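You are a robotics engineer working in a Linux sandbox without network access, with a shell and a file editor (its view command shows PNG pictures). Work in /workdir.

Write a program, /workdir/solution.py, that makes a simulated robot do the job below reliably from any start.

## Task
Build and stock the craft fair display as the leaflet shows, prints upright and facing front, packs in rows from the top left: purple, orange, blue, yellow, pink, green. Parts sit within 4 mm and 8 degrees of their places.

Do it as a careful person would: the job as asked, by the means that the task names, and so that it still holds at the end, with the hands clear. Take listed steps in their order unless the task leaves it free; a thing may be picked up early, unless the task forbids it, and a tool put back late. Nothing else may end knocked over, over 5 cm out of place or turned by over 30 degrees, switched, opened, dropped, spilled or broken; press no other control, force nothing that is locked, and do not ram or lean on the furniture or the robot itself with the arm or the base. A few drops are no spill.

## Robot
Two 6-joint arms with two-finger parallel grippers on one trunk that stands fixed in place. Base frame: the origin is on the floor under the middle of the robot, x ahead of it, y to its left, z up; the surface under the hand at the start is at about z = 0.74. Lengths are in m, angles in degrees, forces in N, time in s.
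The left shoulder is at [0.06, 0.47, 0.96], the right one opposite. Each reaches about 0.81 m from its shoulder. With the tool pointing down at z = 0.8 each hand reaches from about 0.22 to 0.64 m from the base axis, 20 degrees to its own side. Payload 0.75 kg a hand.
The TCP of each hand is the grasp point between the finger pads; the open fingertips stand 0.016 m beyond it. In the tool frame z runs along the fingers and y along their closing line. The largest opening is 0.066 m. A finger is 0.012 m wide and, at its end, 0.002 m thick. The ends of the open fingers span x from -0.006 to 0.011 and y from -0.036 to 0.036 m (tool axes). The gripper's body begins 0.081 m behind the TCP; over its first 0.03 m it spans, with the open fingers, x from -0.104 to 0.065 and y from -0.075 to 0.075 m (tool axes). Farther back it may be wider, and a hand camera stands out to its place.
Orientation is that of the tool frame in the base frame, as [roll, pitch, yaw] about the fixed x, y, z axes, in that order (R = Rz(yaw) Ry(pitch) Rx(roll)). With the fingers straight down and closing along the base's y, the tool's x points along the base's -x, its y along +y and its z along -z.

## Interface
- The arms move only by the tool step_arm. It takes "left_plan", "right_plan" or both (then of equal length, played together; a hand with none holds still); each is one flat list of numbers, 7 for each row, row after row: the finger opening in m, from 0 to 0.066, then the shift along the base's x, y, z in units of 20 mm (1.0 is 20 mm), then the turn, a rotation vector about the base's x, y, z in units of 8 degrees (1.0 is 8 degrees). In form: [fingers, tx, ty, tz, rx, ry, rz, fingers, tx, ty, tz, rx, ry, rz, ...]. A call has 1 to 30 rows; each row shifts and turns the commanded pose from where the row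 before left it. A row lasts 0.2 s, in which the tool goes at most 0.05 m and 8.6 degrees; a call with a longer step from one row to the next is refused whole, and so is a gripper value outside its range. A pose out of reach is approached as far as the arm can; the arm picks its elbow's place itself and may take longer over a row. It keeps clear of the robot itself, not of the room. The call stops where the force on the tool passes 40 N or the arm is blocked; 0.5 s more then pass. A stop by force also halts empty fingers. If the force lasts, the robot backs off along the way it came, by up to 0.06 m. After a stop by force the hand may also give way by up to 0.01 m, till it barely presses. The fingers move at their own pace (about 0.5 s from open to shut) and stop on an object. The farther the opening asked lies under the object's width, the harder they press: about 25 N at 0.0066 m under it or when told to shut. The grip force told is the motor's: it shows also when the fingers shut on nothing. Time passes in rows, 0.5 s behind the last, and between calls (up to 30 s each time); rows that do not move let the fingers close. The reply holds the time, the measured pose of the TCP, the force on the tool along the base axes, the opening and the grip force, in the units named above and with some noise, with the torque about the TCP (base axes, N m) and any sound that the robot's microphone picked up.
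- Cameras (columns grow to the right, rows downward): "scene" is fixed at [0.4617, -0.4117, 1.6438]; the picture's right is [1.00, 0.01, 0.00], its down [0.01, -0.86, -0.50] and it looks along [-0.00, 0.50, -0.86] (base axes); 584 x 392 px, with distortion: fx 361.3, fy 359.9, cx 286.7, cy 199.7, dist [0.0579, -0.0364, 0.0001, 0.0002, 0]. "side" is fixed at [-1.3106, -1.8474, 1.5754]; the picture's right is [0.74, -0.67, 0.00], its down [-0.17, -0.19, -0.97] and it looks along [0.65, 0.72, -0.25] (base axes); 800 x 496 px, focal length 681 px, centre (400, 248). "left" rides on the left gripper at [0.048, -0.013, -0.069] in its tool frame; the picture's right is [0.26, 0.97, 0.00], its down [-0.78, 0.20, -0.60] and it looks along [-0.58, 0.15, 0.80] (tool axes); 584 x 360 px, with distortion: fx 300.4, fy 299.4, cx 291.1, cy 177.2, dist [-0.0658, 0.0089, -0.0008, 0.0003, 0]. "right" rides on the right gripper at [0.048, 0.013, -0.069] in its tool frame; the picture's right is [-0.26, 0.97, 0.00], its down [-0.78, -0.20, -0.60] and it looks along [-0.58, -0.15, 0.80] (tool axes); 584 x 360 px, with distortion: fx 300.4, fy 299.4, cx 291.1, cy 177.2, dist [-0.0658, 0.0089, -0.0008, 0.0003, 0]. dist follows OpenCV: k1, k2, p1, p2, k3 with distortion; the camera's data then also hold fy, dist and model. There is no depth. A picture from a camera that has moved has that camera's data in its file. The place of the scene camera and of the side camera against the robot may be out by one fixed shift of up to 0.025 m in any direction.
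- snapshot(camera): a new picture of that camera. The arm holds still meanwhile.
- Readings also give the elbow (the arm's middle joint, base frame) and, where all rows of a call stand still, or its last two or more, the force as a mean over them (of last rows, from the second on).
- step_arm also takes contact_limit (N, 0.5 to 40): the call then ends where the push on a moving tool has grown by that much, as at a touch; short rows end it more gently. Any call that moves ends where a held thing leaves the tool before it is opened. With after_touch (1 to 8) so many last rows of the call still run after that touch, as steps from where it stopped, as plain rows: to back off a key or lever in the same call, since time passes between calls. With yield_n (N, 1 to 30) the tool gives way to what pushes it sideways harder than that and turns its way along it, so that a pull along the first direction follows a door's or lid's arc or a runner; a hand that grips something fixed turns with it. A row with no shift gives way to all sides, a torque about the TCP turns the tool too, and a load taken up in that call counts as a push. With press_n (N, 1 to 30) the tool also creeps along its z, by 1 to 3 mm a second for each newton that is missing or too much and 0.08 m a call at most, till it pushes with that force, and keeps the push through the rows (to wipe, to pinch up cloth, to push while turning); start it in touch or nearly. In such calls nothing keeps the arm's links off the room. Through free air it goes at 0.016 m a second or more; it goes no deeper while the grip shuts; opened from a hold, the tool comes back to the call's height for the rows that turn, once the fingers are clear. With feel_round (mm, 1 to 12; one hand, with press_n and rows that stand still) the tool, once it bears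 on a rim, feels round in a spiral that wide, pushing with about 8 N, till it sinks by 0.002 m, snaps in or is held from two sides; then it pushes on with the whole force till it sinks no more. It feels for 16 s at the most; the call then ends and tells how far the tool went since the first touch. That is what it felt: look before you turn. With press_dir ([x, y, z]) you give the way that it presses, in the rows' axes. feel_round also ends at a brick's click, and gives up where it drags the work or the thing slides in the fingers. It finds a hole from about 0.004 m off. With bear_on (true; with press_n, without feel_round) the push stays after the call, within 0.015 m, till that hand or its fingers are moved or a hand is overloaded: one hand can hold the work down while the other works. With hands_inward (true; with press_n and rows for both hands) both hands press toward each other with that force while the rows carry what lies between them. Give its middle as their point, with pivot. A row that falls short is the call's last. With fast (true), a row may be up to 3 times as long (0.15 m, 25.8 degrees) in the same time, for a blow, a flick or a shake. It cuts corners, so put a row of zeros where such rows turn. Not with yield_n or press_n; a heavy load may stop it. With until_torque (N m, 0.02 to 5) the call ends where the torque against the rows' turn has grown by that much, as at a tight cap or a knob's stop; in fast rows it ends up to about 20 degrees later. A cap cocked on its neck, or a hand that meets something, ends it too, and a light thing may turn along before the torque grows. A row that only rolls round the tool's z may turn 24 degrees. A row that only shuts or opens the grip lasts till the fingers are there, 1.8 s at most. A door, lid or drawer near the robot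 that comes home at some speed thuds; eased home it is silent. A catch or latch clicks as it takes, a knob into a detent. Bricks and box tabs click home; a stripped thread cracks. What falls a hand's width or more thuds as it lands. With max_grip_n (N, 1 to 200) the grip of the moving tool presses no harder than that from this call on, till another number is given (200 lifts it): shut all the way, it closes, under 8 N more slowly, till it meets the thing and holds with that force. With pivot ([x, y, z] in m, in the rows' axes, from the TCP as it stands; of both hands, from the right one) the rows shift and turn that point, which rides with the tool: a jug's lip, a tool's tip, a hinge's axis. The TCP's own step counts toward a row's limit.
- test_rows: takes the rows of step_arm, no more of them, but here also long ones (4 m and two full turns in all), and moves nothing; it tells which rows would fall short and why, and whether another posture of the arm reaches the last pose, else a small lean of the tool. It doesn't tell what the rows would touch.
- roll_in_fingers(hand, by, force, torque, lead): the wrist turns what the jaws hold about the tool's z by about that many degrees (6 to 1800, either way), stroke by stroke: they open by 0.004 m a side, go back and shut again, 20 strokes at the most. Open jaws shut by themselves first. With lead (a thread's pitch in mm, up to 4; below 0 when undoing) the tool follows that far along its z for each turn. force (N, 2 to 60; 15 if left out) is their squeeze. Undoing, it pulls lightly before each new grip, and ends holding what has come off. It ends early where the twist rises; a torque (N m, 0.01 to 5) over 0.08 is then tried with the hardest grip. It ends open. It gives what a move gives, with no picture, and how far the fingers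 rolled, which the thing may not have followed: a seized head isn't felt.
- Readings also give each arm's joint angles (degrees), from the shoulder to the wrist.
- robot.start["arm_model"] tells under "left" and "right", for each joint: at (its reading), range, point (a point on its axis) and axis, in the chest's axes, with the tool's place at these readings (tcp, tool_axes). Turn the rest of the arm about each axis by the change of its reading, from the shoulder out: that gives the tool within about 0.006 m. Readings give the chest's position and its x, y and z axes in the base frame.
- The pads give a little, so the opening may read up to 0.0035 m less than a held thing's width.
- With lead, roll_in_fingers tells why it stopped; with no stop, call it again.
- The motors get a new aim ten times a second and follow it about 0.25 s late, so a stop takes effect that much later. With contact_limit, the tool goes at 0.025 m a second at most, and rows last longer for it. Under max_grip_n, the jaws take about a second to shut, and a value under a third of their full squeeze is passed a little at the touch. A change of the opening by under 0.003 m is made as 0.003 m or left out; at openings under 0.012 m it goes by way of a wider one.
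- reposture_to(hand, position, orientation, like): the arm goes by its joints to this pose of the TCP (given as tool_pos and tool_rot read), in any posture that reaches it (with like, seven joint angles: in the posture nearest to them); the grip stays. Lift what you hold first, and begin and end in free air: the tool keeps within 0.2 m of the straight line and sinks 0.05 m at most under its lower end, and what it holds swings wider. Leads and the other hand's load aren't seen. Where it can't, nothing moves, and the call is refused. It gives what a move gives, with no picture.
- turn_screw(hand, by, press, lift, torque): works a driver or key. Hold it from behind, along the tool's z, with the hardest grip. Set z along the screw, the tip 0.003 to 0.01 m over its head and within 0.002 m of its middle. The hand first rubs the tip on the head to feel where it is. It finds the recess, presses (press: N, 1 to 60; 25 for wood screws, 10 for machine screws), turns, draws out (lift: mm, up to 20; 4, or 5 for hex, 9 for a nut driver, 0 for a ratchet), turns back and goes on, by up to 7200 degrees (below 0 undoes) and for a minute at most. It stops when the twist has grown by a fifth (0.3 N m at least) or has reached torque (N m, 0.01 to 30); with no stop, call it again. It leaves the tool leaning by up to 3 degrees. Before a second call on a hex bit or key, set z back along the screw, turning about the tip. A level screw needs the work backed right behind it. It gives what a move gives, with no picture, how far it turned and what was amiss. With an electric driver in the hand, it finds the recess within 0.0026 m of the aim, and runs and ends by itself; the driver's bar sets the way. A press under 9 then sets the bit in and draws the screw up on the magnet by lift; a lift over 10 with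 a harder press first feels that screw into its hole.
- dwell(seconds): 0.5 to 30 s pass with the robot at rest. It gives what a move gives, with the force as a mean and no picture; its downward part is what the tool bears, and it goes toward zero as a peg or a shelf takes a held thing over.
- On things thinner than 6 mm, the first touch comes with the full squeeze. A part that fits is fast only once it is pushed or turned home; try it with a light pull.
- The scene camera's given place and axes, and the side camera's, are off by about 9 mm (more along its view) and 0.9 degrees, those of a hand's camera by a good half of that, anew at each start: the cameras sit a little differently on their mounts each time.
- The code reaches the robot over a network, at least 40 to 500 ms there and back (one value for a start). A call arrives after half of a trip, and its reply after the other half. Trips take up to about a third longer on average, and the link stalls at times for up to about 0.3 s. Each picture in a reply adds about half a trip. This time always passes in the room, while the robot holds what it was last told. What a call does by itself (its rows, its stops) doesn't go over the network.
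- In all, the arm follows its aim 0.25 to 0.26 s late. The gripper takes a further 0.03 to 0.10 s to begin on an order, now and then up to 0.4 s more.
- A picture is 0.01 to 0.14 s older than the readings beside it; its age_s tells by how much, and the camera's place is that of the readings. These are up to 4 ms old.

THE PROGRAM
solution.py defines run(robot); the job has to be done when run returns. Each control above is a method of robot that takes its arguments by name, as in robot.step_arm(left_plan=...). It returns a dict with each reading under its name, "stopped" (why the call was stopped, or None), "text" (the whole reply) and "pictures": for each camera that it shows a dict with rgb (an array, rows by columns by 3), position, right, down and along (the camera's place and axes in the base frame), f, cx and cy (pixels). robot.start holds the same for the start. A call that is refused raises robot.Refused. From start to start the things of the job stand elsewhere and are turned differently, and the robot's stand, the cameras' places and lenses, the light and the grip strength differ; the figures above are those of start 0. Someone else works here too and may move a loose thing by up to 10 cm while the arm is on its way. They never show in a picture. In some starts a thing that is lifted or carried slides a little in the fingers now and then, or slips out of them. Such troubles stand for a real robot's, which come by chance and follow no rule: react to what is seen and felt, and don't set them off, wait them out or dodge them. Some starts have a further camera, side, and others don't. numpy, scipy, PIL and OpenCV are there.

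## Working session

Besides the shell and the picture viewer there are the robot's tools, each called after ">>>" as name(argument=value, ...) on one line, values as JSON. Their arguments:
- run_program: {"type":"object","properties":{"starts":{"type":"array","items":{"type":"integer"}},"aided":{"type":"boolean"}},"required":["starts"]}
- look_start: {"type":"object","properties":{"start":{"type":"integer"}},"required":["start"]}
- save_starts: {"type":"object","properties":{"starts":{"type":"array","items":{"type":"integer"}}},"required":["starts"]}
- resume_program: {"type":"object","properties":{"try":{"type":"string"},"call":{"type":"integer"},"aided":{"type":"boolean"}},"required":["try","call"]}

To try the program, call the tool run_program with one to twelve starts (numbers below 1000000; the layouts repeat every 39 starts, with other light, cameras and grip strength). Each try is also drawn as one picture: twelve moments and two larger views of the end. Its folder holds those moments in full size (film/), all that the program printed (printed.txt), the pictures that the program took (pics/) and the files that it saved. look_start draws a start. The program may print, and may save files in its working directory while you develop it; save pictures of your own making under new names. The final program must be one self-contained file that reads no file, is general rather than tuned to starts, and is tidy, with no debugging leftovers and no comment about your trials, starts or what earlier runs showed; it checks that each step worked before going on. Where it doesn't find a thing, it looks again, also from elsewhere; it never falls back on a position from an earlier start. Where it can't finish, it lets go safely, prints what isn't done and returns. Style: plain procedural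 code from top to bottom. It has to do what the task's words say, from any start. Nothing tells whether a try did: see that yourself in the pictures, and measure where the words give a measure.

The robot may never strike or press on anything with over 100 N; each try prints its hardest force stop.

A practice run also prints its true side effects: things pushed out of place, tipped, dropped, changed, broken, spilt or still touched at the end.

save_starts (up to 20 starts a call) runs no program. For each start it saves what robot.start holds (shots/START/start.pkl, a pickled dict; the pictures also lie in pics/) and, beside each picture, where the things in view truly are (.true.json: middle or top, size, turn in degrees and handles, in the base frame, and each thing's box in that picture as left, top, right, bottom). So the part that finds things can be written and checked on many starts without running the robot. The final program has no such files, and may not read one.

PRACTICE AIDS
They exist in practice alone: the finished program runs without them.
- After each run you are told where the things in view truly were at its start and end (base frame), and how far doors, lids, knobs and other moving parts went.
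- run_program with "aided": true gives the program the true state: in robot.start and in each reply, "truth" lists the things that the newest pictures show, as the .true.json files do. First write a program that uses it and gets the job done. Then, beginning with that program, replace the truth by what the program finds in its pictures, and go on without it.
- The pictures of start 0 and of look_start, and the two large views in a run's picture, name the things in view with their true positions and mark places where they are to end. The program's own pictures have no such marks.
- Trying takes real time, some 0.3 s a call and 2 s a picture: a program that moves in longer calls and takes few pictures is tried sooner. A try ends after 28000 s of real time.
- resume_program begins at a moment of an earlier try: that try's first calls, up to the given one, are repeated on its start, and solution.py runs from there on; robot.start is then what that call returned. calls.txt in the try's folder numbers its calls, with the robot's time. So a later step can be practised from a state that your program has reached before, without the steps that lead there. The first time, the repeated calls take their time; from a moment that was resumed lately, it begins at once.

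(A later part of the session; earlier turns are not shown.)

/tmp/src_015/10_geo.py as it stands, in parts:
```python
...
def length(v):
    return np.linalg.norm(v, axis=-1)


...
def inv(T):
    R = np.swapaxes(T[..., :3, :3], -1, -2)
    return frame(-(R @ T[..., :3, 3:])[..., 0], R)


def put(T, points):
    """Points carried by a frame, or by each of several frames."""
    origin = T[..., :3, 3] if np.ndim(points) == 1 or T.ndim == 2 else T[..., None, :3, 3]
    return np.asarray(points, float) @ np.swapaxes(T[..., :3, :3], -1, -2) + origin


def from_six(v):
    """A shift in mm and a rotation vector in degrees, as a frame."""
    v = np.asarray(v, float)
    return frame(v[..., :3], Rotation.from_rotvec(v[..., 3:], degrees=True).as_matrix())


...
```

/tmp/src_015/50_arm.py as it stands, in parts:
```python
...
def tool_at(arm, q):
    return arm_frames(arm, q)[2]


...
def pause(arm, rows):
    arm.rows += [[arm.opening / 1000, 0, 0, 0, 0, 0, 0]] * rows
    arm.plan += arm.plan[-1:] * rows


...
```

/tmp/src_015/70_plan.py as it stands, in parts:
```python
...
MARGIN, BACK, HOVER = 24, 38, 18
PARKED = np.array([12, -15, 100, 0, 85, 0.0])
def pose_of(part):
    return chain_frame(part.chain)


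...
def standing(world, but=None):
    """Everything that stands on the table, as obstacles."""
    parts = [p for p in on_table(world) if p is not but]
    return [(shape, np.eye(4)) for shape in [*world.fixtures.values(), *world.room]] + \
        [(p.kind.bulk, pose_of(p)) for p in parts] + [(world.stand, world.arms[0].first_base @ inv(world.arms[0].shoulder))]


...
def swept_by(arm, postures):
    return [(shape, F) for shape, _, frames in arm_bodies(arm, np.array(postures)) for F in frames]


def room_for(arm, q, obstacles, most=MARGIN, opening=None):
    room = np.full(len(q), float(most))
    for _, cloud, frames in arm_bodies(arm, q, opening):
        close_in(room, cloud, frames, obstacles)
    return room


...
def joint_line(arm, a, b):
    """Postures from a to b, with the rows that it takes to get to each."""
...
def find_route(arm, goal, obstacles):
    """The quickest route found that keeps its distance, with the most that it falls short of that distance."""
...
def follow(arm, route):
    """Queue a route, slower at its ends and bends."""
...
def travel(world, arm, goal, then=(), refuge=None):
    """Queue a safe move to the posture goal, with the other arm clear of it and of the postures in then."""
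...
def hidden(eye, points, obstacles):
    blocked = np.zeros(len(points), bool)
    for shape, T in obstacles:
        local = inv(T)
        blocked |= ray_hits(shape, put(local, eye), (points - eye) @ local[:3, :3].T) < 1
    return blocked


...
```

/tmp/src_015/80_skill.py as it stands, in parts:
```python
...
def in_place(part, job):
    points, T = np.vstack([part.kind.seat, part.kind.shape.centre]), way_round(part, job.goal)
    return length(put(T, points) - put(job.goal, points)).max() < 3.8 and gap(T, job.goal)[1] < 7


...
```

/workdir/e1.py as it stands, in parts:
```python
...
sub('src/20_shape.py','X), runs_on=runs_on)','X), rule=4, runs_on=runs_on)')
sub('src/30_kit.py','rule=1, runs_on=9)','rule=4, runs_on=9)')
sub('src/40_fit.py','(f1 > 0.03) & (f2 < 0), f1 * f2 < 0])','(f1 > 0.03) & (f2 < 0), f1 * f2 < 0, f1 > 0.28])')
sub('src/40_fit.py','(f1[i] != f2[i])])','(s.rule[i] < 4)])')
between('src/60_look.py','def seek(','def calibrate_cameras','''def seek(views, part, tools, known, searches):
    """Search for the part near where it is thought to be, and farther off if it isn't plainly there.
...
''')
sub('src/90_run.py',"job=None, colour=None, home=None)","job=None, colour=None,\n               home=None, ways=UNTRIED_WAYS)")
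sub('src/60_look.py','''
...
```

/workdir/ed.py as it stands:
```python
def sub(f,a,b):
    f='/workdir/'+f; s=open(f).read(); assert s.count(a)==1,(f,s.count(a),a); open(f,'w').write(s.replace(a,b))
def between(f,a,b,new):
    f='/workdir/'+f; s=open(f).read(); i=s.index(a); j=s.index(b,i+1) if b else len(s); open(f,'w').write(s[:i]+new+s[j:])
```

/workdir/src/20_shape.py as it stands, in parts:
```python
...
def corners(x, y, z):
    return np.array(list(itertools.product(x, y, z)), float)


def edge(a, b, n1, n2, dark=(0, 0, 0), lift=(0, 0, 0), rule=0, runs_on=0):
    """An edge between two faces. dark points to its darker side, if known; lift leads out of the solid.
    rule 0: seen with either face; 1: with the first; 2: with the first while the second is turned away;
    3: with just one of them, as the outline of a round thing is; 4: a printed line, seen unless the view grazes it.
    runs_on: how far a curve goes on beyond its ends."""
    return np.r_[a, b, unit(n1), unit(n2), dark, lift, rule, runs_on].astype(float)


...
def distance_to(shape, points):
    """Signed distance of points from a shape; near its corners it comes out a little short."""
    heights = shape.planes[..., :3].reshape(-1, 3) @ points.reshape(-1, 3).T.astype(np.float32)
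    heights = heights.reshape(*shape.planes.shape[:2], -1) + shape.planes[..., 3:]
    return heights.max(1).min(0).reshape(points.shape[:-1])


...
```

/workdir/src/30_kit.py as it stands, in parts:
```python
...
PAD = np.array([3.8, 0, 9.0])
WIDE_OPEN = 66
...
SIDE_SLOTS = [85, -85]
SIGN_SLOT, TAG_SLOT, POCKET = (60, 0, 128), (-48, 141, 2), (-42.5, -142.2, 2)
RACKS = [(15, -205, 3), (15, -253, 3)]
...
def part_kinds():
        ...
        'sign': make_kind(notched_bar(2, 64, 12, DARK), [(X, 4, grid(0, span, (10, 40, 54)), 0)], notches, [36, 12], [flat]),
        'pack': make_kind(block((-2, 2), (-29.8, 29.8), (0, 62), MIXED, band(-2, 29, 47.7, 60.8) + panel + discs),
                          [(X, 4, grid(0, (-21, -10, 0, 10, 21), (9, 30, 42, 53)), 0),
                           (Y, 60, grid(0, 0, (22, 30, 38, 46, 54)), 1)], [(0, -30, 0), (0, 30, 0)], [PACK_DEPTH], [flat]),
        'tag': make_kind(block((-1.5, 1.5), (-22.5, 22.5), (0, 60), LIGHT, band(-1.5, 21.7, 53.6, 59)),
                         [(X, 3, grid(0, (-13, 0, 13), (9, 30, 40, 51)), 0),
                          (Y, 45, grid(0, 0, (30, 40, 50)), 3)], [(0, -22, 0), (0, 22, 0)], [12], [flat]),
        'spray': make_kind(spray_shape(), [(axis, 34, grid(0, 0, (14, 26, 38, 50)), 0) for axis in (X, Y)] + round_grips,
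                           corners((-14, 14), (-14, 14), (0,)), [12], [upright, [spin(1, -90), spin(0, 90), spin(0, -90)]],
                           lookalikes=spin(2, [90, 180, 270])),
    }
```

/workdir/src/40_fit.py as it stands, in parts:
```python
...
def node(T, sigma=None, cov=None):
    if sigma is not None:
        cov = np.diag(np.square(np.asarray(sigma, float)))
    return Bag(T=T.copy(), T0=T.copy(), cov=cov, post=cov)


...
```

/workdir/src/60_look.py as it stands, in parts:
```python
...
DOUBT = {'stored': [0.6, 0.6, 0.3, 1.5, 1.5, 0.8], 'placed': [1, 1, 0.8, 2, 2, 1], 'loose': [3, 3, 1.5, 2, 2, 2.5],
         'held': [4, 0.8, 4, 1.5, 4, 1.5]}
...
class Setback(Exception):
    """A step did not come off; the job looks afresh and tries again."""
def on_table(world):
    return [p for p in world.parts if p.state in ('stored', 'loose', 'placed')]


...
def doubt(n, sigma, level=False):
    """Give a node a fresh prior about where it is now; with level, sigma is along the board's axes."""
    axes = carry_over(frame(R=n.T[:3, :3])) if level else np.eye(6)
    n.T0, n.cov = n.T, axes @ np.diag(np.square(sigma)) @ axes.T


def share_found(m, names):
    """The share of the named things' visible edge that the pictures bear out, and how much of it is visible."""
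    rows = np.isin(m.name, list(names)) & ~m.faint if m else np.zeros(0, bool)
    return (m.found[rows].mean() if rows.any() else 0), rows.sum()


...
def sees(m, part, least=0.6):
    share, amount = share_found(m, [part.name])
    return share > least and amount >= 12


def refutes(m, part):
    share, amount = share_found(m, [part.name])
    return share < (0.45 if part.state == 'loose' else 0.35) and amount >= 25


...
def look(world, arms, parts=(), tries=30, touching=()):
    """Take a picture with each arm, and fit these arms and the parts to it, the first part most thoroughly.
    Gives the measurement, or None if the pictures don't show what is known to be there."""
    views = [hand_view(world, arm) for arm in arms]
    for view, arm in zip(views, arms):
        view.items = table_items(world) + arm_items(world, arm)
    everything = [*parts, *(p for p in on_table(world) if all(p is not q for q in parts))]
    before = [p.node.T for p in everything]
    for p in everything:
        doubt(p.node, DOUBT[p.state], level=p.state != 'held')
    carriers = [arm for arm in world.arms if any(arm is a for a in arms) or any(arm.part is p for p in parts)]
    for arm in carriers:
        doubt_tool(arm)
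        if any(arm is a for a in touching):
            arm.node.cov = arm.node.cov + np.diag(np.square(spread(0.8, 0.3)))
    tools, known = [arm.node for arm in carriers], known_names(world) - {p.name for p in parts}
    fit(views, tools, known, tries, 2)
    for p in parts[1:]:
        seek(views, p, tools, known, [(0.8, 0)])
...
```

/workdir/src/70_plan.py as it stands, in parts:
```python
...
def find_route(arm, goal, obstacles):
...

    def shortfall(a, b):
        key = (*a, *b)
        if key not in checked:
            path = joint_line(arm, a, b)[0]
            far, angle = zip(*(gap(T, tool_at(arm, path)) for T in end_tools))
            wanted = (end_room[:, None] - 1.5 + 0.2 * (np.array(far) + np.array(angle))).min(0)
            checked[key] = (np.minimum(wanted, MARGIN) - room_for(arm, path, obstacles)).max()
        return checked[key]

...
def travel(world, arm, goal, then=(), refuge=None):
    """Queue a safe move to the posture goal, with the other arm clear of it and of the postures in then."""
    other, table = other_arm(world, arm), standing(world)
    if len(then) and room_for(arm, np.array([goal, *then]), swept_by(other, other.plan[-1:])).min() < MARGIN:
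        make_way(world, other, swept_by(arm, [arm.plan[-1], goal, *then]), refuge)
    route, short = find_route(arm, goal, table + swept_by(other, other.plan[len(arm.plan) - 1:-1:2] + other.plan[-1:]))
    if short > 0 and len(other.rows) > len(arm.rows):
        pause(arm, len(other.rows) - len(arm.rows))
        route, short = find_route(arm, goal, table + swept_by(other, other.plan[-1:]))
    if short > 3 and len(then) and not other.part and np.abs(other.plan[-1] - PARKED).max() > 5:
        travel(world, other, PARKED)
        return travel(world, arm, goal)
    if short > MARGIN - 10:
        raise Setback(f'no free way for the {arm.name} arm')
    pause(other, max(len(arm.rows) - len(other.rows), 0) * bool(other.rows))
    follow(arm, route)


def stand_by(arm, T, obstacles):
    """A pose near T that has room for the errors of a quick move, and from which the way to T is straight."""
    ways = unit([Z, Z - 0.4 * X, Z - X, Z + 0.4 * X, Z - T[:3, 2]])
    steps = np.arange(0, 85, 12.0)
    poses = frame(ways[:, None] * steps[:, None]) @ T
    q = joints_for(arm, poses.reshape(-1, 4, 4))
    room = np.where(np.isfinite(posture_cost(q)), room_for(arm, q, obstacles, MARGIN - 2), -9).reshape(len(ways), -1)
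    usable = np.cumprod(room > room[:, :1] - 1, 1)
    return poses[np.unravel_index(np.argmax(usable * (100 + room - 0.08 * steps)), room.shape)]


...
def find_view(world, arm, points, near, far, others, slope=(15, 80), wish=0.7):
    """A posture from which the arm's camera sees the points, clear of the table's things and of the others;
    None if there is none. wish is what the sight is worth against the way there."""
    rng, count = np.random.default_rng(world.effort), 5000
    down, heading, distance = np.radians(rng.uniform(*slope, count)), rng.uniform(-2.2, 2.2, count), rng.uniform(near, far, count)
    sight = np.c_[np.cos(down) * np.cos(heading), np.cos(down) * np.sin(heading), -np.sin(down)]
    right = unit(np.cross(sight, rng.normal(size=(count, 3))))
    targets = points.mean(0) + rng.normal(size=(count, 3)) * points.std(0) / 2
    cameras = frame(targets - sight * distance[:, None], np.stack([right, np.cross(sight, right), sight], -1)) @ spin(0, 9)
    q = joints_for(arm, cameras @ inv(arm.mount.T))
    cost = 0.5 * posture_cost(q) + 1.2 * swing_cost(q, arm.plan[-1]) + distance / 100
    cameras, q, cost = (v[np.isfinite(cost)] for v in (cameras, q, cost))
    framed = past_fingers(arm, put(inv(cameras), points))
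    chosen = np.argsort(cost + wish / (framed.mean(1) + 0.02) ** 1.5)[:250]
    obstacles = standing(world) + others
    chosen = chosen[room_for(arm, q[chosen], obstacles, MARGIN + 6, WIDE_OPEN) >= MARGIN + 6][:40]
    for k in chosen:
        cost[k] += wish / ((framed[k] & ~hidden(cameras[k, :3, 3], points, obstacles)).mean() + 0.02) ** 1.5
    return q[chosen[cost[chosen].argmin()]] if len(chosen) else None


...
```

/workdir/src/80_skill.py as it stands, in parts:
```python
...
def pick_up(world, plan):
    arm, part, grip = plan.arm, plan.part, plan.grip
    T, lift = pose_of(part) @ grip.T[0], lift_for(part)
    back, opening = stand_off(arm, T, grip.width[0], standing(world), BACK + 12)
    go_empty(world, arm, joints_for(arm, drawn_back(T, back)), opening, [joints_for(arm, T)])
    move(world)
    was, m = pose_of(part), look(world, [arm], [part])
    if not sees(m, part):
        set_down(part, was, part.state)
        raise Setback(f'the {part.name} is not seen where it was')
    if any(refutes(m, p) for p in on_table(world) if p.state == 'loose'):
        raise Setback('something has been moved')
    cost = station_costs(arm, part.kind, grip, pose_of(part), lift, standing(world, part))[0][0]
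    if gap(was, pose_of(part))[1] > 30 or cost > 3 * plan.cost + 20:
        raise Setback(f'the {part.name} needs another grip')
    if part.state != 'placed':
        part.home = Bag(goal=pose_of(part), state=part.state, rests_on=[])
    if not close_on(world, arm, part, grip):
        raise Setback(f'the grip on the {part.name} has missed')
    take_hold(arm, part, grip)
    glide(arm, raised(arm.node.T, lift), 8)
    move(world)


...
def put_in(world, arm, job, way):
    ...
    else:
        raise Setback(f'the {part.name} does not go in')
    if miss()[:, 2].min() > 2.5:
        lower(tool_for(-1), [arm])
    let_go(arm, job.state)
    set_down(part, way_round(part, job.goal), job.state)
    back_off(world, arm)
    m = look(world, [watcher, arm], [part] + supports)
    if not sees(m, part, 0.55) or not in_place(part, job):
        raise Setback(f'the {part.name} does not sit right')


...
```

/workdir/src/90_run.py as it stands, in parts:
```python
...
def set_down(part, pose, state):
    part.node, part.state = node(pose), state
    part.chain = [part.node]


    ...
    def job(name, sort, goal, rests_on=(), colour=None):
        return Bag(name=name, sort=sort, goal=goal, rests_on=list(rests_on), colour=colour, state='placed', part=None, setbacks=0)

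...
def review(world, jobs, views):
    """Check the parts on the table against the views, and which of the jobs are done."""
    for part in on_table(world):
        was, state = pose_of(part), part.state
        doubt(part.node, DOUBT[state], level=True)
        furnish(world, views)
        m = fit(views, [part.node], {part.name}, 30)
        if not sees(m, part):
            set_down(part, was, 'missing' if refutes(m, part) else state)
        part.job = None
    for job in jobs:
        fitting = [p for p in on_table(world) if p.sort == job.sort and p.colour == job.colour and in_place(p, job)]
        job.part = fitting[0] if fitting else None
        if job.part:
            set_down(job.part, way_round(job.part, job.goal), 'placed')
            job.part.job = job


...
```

```bash
cd /workdir && ls runs | tr '\n' ' ' | cut -c1-1500; echo; grep -l -i "slipped\|left the\|leaves" runs/*/printed.txt; grep -i -h "slipped out" runs/*/printed.txt | cut -c1-200 | head -20; cat tail.py; cat build.py; cat ed.py
```

```text
002_start1 004_start0 005_start0 006_start0 007_start0 008_start3 009_start3 010_start0 010_start1 011_start0 012_start0 013_start0 013_start1 013_start2 013_start3 013_start5 013_start8 014_start0 014_start1 014_start2 014_start3 015_start0 015_start10 015_start13 015_start14 015_start16 015_start2 015_start3 015_start4 015_start5 015_start6 015_start7 015_start8 

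runs/015_start3/printed.txt
runs/015_start7/printed.txt
bottom shelf: the shelf 2 has slipped out
top shelf: the shelf 3 has slipped out


# ================================================================ DEV TAIL
import pickle, time, os, traceback, re
np.set_printoptions(precision=2, suppress=True, linewidth=200)
DEV = Bag(f=None, clock=0, n=0, pics=[], calls=[], world=None, truth=None, t0=time.time(), looks=[], depth=0)
def log(*a):
    print('%6.1f' % DEV.clock, *a, file=DEV.f, flush=True)
class Spy:
    def __init__(s, r): s.r, s.start, s.Refused = r, r.start, r.Refused
    def __getattr__(s, name):
        def call(**kw):
            t = time.time(); rep = getattr(s.r, name)(**kw); DEV.n += 1
            DEV.clock = rep.get('clock', DEV.clock); DEV.last = rep
            if 'truth' in rep: DEV.truth = rep['truth']
            DEV.calls.append((name, kw, {k: v for k, v in rep.items() if k != 'pictures'}, time.time() - t))
            if rep.get('stopped'): log('  STOPPED', rep['stopped'], rep['text'][:300])
            for line in rep['text'].split('\n'):
                if not re.match(r'(clock|left_|right_|chest|left joints|right joints|stops so far|taken|stopped)', line): log('  TEXT', line[:200])
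            return rep
        return call
def draw(view, scale=1.5):
    im = cv2.resize(np.clip(view.rgb, 0, 255).astype(np.uint8), None, fx=scale, fy=scale, interpolation=cv2.INTER_CUBIC)
    s = edge_samples(view, [k for k, it in enumerate(view.items) if len(it.shape.p)], 4)
    if len(s.p):
        wh, we = edge_candidates(view, s, 3, 2); ok = (we * np.exp(-.5 * (wh / .5) ** 2)).sum(1) > .1
        for p, o in zip(s.pixel, ok):
            x, y = ((p + .5) * scale - .5); cv2.circle(im, (int(x * 16), int(y * 16)), 14, (0, 255, 0) if o else (255, 0, 0), -1, cv2.LINE_AA, 4)
    return np.ascontiguousarray(im[::-1, ::-1])
def snapshot_state(world):
    return dict(arms=[{k: (v if k not in ('part',) else (v and v.name)) for k, v in vars(a).items() if k not in ('rows', 'stated_mounts')} for a in world.arms],
                parts=[dict(name=p.name, sort=p.sort, state=p.state, colour=p.colour, ways=p.ways, home=p.home and Bag(goal=p.home.goal, state=p.home.state, rests_on=[]), chain=p.chain, node=p.node) for p in world.parts])
_hand_view = hand_view
def hand_view(world, arm):
    v = _hand_view(world, arm); DEV.pics.append((DEV.n, arm.name, v.rgb.astype(np.uint8), v.lens, arm.q.copy(), arm.width)); return v
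_look = look
def look(world, arms, parts=(), tries=30, **kw):
    before = pickle.dumps(snapshot_state(world)); old = [pose_of(p) for p in parts]; tools = [a.node.T for a in arms]; t = time.process_time()
    m = _look(world, arms, parts, tries, **kw); t = time.process_time() - t
    DEV.looks.append(dict(n=DEV.n, arms=[a.name for a in arms], parts=[p.name for p in parts], before=before, after=pickle.dumps(snapshot_state(world)), pics=list(range(len(DEV.pics) - len(arms), len(DEV.pics))), truth=DEV.truth))
    out = ['  look#%d n%d' % (len(DEV.looks) - 1, DEV.n), '%.1fs' % t, 'known %.2f/%d' % share_found(m, known_names(world) - {p.name for p in parts})]
    for a, T in zip(arms, tools): out += [a.name[0], to_six(inv(T) @ a.node.T).round(1)]
    log(*out)
    for p in on_table(world):
        if refutes(m, p): log('       REFUTED', p.name, p.state, '%.2f/%d' % share_found(m, [p.name]))
    for p, T in zip(parts, old):
        log('      ', p.name, p.state, '%.2f/%d' % share_found(m, [p.name]), 'at', to_six(pose_of(p)).round(1), 'moved', to_six(inv(T) @ pose_of(p)).round(1), *(['slip', to_six(p.node.T).round(1)] if p.state == 'held' else []), *([p.ways.round()] if p.kind.lookalikes and p is parts[0] else []))
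    return m
_play = play
def play(world, touching=()):
    want = {a.name: (a.plan[-1], len(a.rows)) for a in world.arms if a.rows}
    r = _play(world, touching)
    for a in world.arms:
        if a.name in want:
            q, n = want[a.name]; T = tool_at(a, q)
            log('    play n%d' % DEV.n, a.name[0], n, 'at', a.node.T[:3, 3].round(1), 'miss', (a.node.T - T)[:3, 3].round(1), 'dq', (a.q - q).round(2), 'w %.1f' % a.width, 'F', np.array(DEV.last[a.name + '_ft_force']))
    return r
def gs(g): T = g.T[0]; return 'w%d p%s a%s c%s' % (g.width[0], put(T, PAD).round().astype(int), T[:3, 2].round(2), T[:3, 0].round(2))
def traced(name, describe):
    f = globals()[name]
    def g(*a, **kw):
        log(name.upper(), describe(*a, **kw), 'real %.0f' % (time.time() - DEV.t0))
        try: return f(*a, **kw)
        except Setback as e: log('SETBACK in', name, e); raise
    globals()[name] = g
traced('do_job', lambda w, j: j.name)
traced('pick_up', lambda w, p: '%s %s cost %.1f %s' % (p.part.name, p.arm.name, p.cost, gs(p.grip)))
traced('hand_over', lambda w, p: '%s at %s' % (gs(p.taken), to_six(p.meeting).round()))
traced('put_in', lambda w, a, j, way: '%s %s' % (a.name, gs(held_grip(a))))
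traced('put_back', lambda w: '')
traced('get_clear', lambda w: '')
_find_route = find_route
def find_route(arm, goal, obstacles):
    r = _find_route(arm, goal, obstacles)
    if r[1] > 0: log('  SHORT', arm.name, '%.1f' % r[1])
    return r
_take_stock = take_stock
def take_stock(world, jobs, views=None):
    log('TAKE_STOCK'); t = time.process_time(); _take_stock(world, jobs, views)
    log('  stock %.0fs' % (time.process_time() - t), [(p.name, p.state, p.colour) for p in world.parts if p.state == 'missing' or (p.sort == 'pack' and DEV.n < 60)])
    for p in world.parts:
        if p.state == 'loose' or (p.state == 'placed' and not p.job): log('       ', p.name, p.state, pose_of(p)[:3, 3].round(1), Rotation.from_matrix(pose_of(p)[:3, :3]).as_euler('yxz', degrees=True).round(1))
_make_world = make_world
def make_world(robot):
    DEV.world = _make_world(robot); return DEV.world
_make_jobs = make_jobs
def make_jobs():
    DEV.jobs = _make_jobs()[:JOB_LIMIT]; return DEV.jobs
_run = run
def run(robot):
    DEV.f = open('log.txt', 'w'); DEV.truth0 = DEV.truth = robot.start.get('truth'); DEV.t0 = time.time()
    try: _run(Spy(robot))
    except Exception: print(traceback.format_exc()[-1200:]); log(traceback.format_exc())
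    for a in DEV.world.arms: log(a.name, 'errors', a.errors[6:], 'mount', to_six(inv(a.mount.T0) @ a.mount.T), 'board', to_six(a.shoulder @ inv(a.base)))
    pics = [(n, name, cv2.imencode('.png', rgb)[1], lens, q, w) for n, name, rgb, lens, q, w in DEV.pics]
    pickle.dump(dict(pics=pics, calls=DEV.calls, looks=DEV.looks, truth0=DEV.truth0), open('data.pkl', 'wb'))
    print('sim %.0f s, real %.0f s, cpu %.0f s, from %s, calls %d, done %d' % (DEV.clock, time.time() - DEV.t0, time.process_time(), time.strftime('%H:%M:%S', time.gmtime(DEV.t0)), DEV.n, sum(bool(j.part) for j in DEV.jobs)))
import sys,glob
s=''.join(open(f).read() for f in sorted(glob.glob('/workdir/src/*.py')))
if len(sys.argv)>1:
    s+=open('/workdir/tail.py').read()+'JOB_LIMIT = 99\n'+'\n'.join(sys.argv[2:])+'\n'
open('/workdir/solution.py','w').write(s); compile(s,'solution.py','exec'); print(len(s.split('\n')),'lines')
def sub(f,a,b):
    f='/workdir/'+f; s=open(f).read(); assert s.count(a)==1,(f,s.count(a),a); open(f,'w').write(s.replace(a,b))
def between(f,a,b,new):
    f='/workdir/'+f; s=open(f).read(); i=s.index(a); j=s.index(b,i+1) if b else len(s); open(f,'w').write(s[:i]+new+s[j:])
```

```bash
cd /workdir && cat > e30.py <<'EOF'
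exec(open('ed.py').read())
sub('src/30_kit.py',"(-48, 141, 2), (-42.5, -142.2, 2)","(-48, 141, 2), (-42.2, -141.8, 3.8)")
sub('src/30_kit.py',"corners((-14, 14), (-14, 14), (0,)), [12],","corners((-14, 14), (-14, 14), (0,)), [10.5],")
between('src/70_plan.py',"    route, short = find_route(arm, goal, table + swept_by(other, other.plan[len","def stand_by",'''    route, short = find_route(arm, goal, table + swept_by(other, other.plan[-1:]))
    if short > 4 and len(then) and not other.part and np.abs(other.plan[-1] - PARKED).max() > 5:
        travel(world, other, PARKED)
        return travel(world, arm, goal)
    if short > MARGIN - 10:
        raise Setback(f'no free way for the {arm.name} arm')
    path, meanwhile = np.vstack([joint_line(arm, a, b)[0] for a, b in zip(route, route[1:])]), other.plan[len(arm.rows):-1]
    if meanwhile and room_for(arm, path[::2], swept_by(other, meanwhile[::2]), MARGIN + 10).min() < MARGIN + 10:
        pause(arm, len(other.rows) - len(arm.rows))
    pause(other, max(len(arm.rows) - len(other.rows), 0) * bool(other.rows))
    follow(arm, route)


''')
sub('src/70_plan.py','''            checked[key] = (np.minimum(wanted, MARGIN) - room_for(arm, path, obstacles)).max()
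''','''            checked[key] = max((np.minimum(wanted, MARGIN) - room_for(arm, path, obstacles)).max(), overhang(path))
''')
sub('src/70_plan.py','''    def shortfall(a, b):
''','''    def overhang(path):
        """A mild price on carrying a part out to the table's front edge."""
        x = tool_at(arm, path)[:, 0, 3]
        return min(min(-190, end_tools[:, 0, 3].min() - 20) - x.min(), 60) / 20 if arm.part else -np.inf

    def shortfall(a, b):
''')
sub('src/70_plan.py','''    chosen = np.argsort(cost + wish / (framed.mean(1) + 0.02) ** 1.5)[:250]
    obstacles = standing(world) + others
    chosen = chosen[room_for(arm, q[chosen], obstacles, MARGIN + 6, WIDE_OPEN) >= MARGIN + 6][:40]
    for k in chosen:
        cost[k] += wish / ((framed[k] & ~hidden(cameras[k, :3, 3], points, obstacles)).mean() + 0.02) ** 1.5
    return q[chosen[cost[chosen].argmin()]] if len(chosen) else None
''','''    order = np.argsort(cost + wish / (framed.mean(1) + 0.02) ** 1.5)
    obstacles, chosen = standing(world) + others, []
    for some in np.array_split(order, 1 + len(order) // 200):
        chosen += list(some[room_for(arm, q[some], obstacles, MARGIN + 6, WIDE_OPEN) >= MARGIN + 6][:40 - len(chosen)])
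        if len(chosen) >= 20:
            break
    for k in chosen:
        cost[k] += wish / ((framed[k] & ~hidden(cameras[k, :3, 3], points, obstacles)).mean() + 0.02) ** 1.5
    return q[min(chosen, key=lambda k: cost[k])] if chosen else None
''')
sub('src/60_look.py','''def share_found(m, names):''','''def doubt_part(part):
    """Give a part a fresh prior; a loose one that lies nearly level is likely to lie quite level."""
    doubt(part.node, DOUBT[part.state], level=part.state != 'held')
    T = part.node.T
    up = T[:3, np.abs(T[2, :3]).argmax()]
    tilt = np.cross(up * np.sign(up[2]), Z)
    if part.state == 'loose' and length(tilt) < 0.2:
        part.node.T0 = T @ from_six(np.r_[0, 0, 0, np.degrees(tilt @ T[:3, :3])])


def share_found(m, names):''')
sub('src/60_look.py',"        doubt(p.node, DOUBT[p.state], level=p.state != 'held')\n","        doubt_part(p)\n")
sub('src/90_run.py',"        doubt(part.node, DOUBT[state], level=True)\n","        doubt_part(part)\n")
sub('src/80_skill.py','''    was, m = pose_of(part), look(world, [arm], [part])
    if not sees(m, part):
        set_down(part, was, part.state)
        raise Setback(f'the {part.name} is not seen where it was')
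    if any(refutes(m, p) for p in on_table(world) if p.state == 'loose'):
        raise Setback('something has been moved')
''','''    nearby = [p for p in on_table(world) if p.state == 'loose' and p is not part
              and distance_to(p.kind.bulk, put(inv(pose_of(p)) @ T, PAD)) < 130]
    was, m = pose_of(part), look(world, [arm], [part] + nearby)
    if not sees(m, part):
        set_down(part, was, part.state)
        if part.state != 'stored' or not m or refutes(m, part):
            raise Setback(f'the {part.name} is not seen where it was')
    if world.effort < 2 and any(refutes(m, p) for p in nearby):
        raise Setback('something has been moved')
''')
sub('src/80_skill.py',"    if not sees(m, part, 0.55) or not in_place(part, job):","    if job.state != 'loose' and not (sees(m, part, 0.55) and in_place(part, job)):")
EOF
python e30.py && sed -n 1,200p src/20_shape.py | grep -n "def \|\"\"\"" | head -50; grep -n "def distance_to" -A12 src/20_shape.py; grep -n "def put" -A6 src/10_geo.py
```

```text
8:def around(middle, half):
12:def corners(x, y, z):
16:def edge(a, b, n1, n2, dark=(0, 0, 0), lift=(0, 0, 0), rule=0, runs_on=0):
17:    """An edge between two faces. dark points to its darker side, if known; lift leads out of the solid.
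20:    runs_on: how far a curve goes on beyond its ends."""
24:def prism_edges(profile, axis, lo, hi):
25:    """Edges of a counter-clockwise profile drawn out along an axis; the profile uses the two other axes."""
41:def box_edges(x, y, z):
45:def slot_edges(x, y, top, chamfer):
46:    """The rim of a chamfered slot in a level face."""
57:def circle(radius, z=0, count=24):
61:def round_edges(rings):
62:    """The outline of a round thing that is given as a row of rings of points."""
70:def print_edges(x, outline, runs_on):
71:    """The outline of a patch on a front face at x: in y and z, counter-clockwise round a light one."""
76:def make_shape(solids, edges, tone):
77:    """solids: the corner points of each convex piece."""
97:def block(x, y, z, tone, more=()):
101:def ray_hits(shape, origin, rays):
102:    """For each ray origin + t * ray, the t at which it enters the shape (inf if it misses)."""
118:def distance_to(shape, points):
119:    """Signed distance of points from a shape; near its corners it comes out a little short."""
125:def box_distance(shape, points):
129:def skin(solids, spacing):
130:    """Points all over the solids, those on corners and edges preferred."""
144:def make_cloud(points):
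145:    """Points in small bundles, so that most of them need not be looked at singly."""
155:def close_in(room, cloud, frames, obstacles):
156:    """Lower room to the distance from the obstacles of the cloud, set at each of the frames."""
118:def distance_to(shape, points):
119-    """Signed distance of points from a shape; near its corners it comes out a little short."""
120-    heights = shape.planes[..., :3].reshape(-1, 3) @ points.reshape(-1, 3).T.astype(np.float32)
121-    heights = heights.reshape(*shape.planes.shape[:2], -1) + shape.planes[..., 3:]
122-    return heights.max(1).min(0).reshape(points.shape[:-1])
123-
124-
125-def box_distance(shape, points):
126-    return length(np.maximum(np.abs(points - shape.centre) - shape.half, 0))
127-
128-
129-def skin(solids, spacing):
130-    """Points all over the solids, those on corners and edges preferred."""
49:def put(T, points):
50-    """Points carried by a frame, or by each of several frames."""
51-    origin = T[..., :3, 3] if np.ndim(points) == 1 or T.ndim == 2 else T[..., None, :3, 3]
52-    return np.asarray(points, float) @ np.swapaxes(T[..., :3, :3], -1, -2) + origin
53-
54-
55-def from_six(v):
```

```bash
cd /workdir && sed -i 's/PAD)) < 130\]/PAD)) < 180]/' src/80_skill.py && python build.py dev && python -c "
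exec(open('solution.py').read())
print('ok')" && python -m pyflakes solution.py 2>/dev/null | head
```

```text
2245 lines
ok
```

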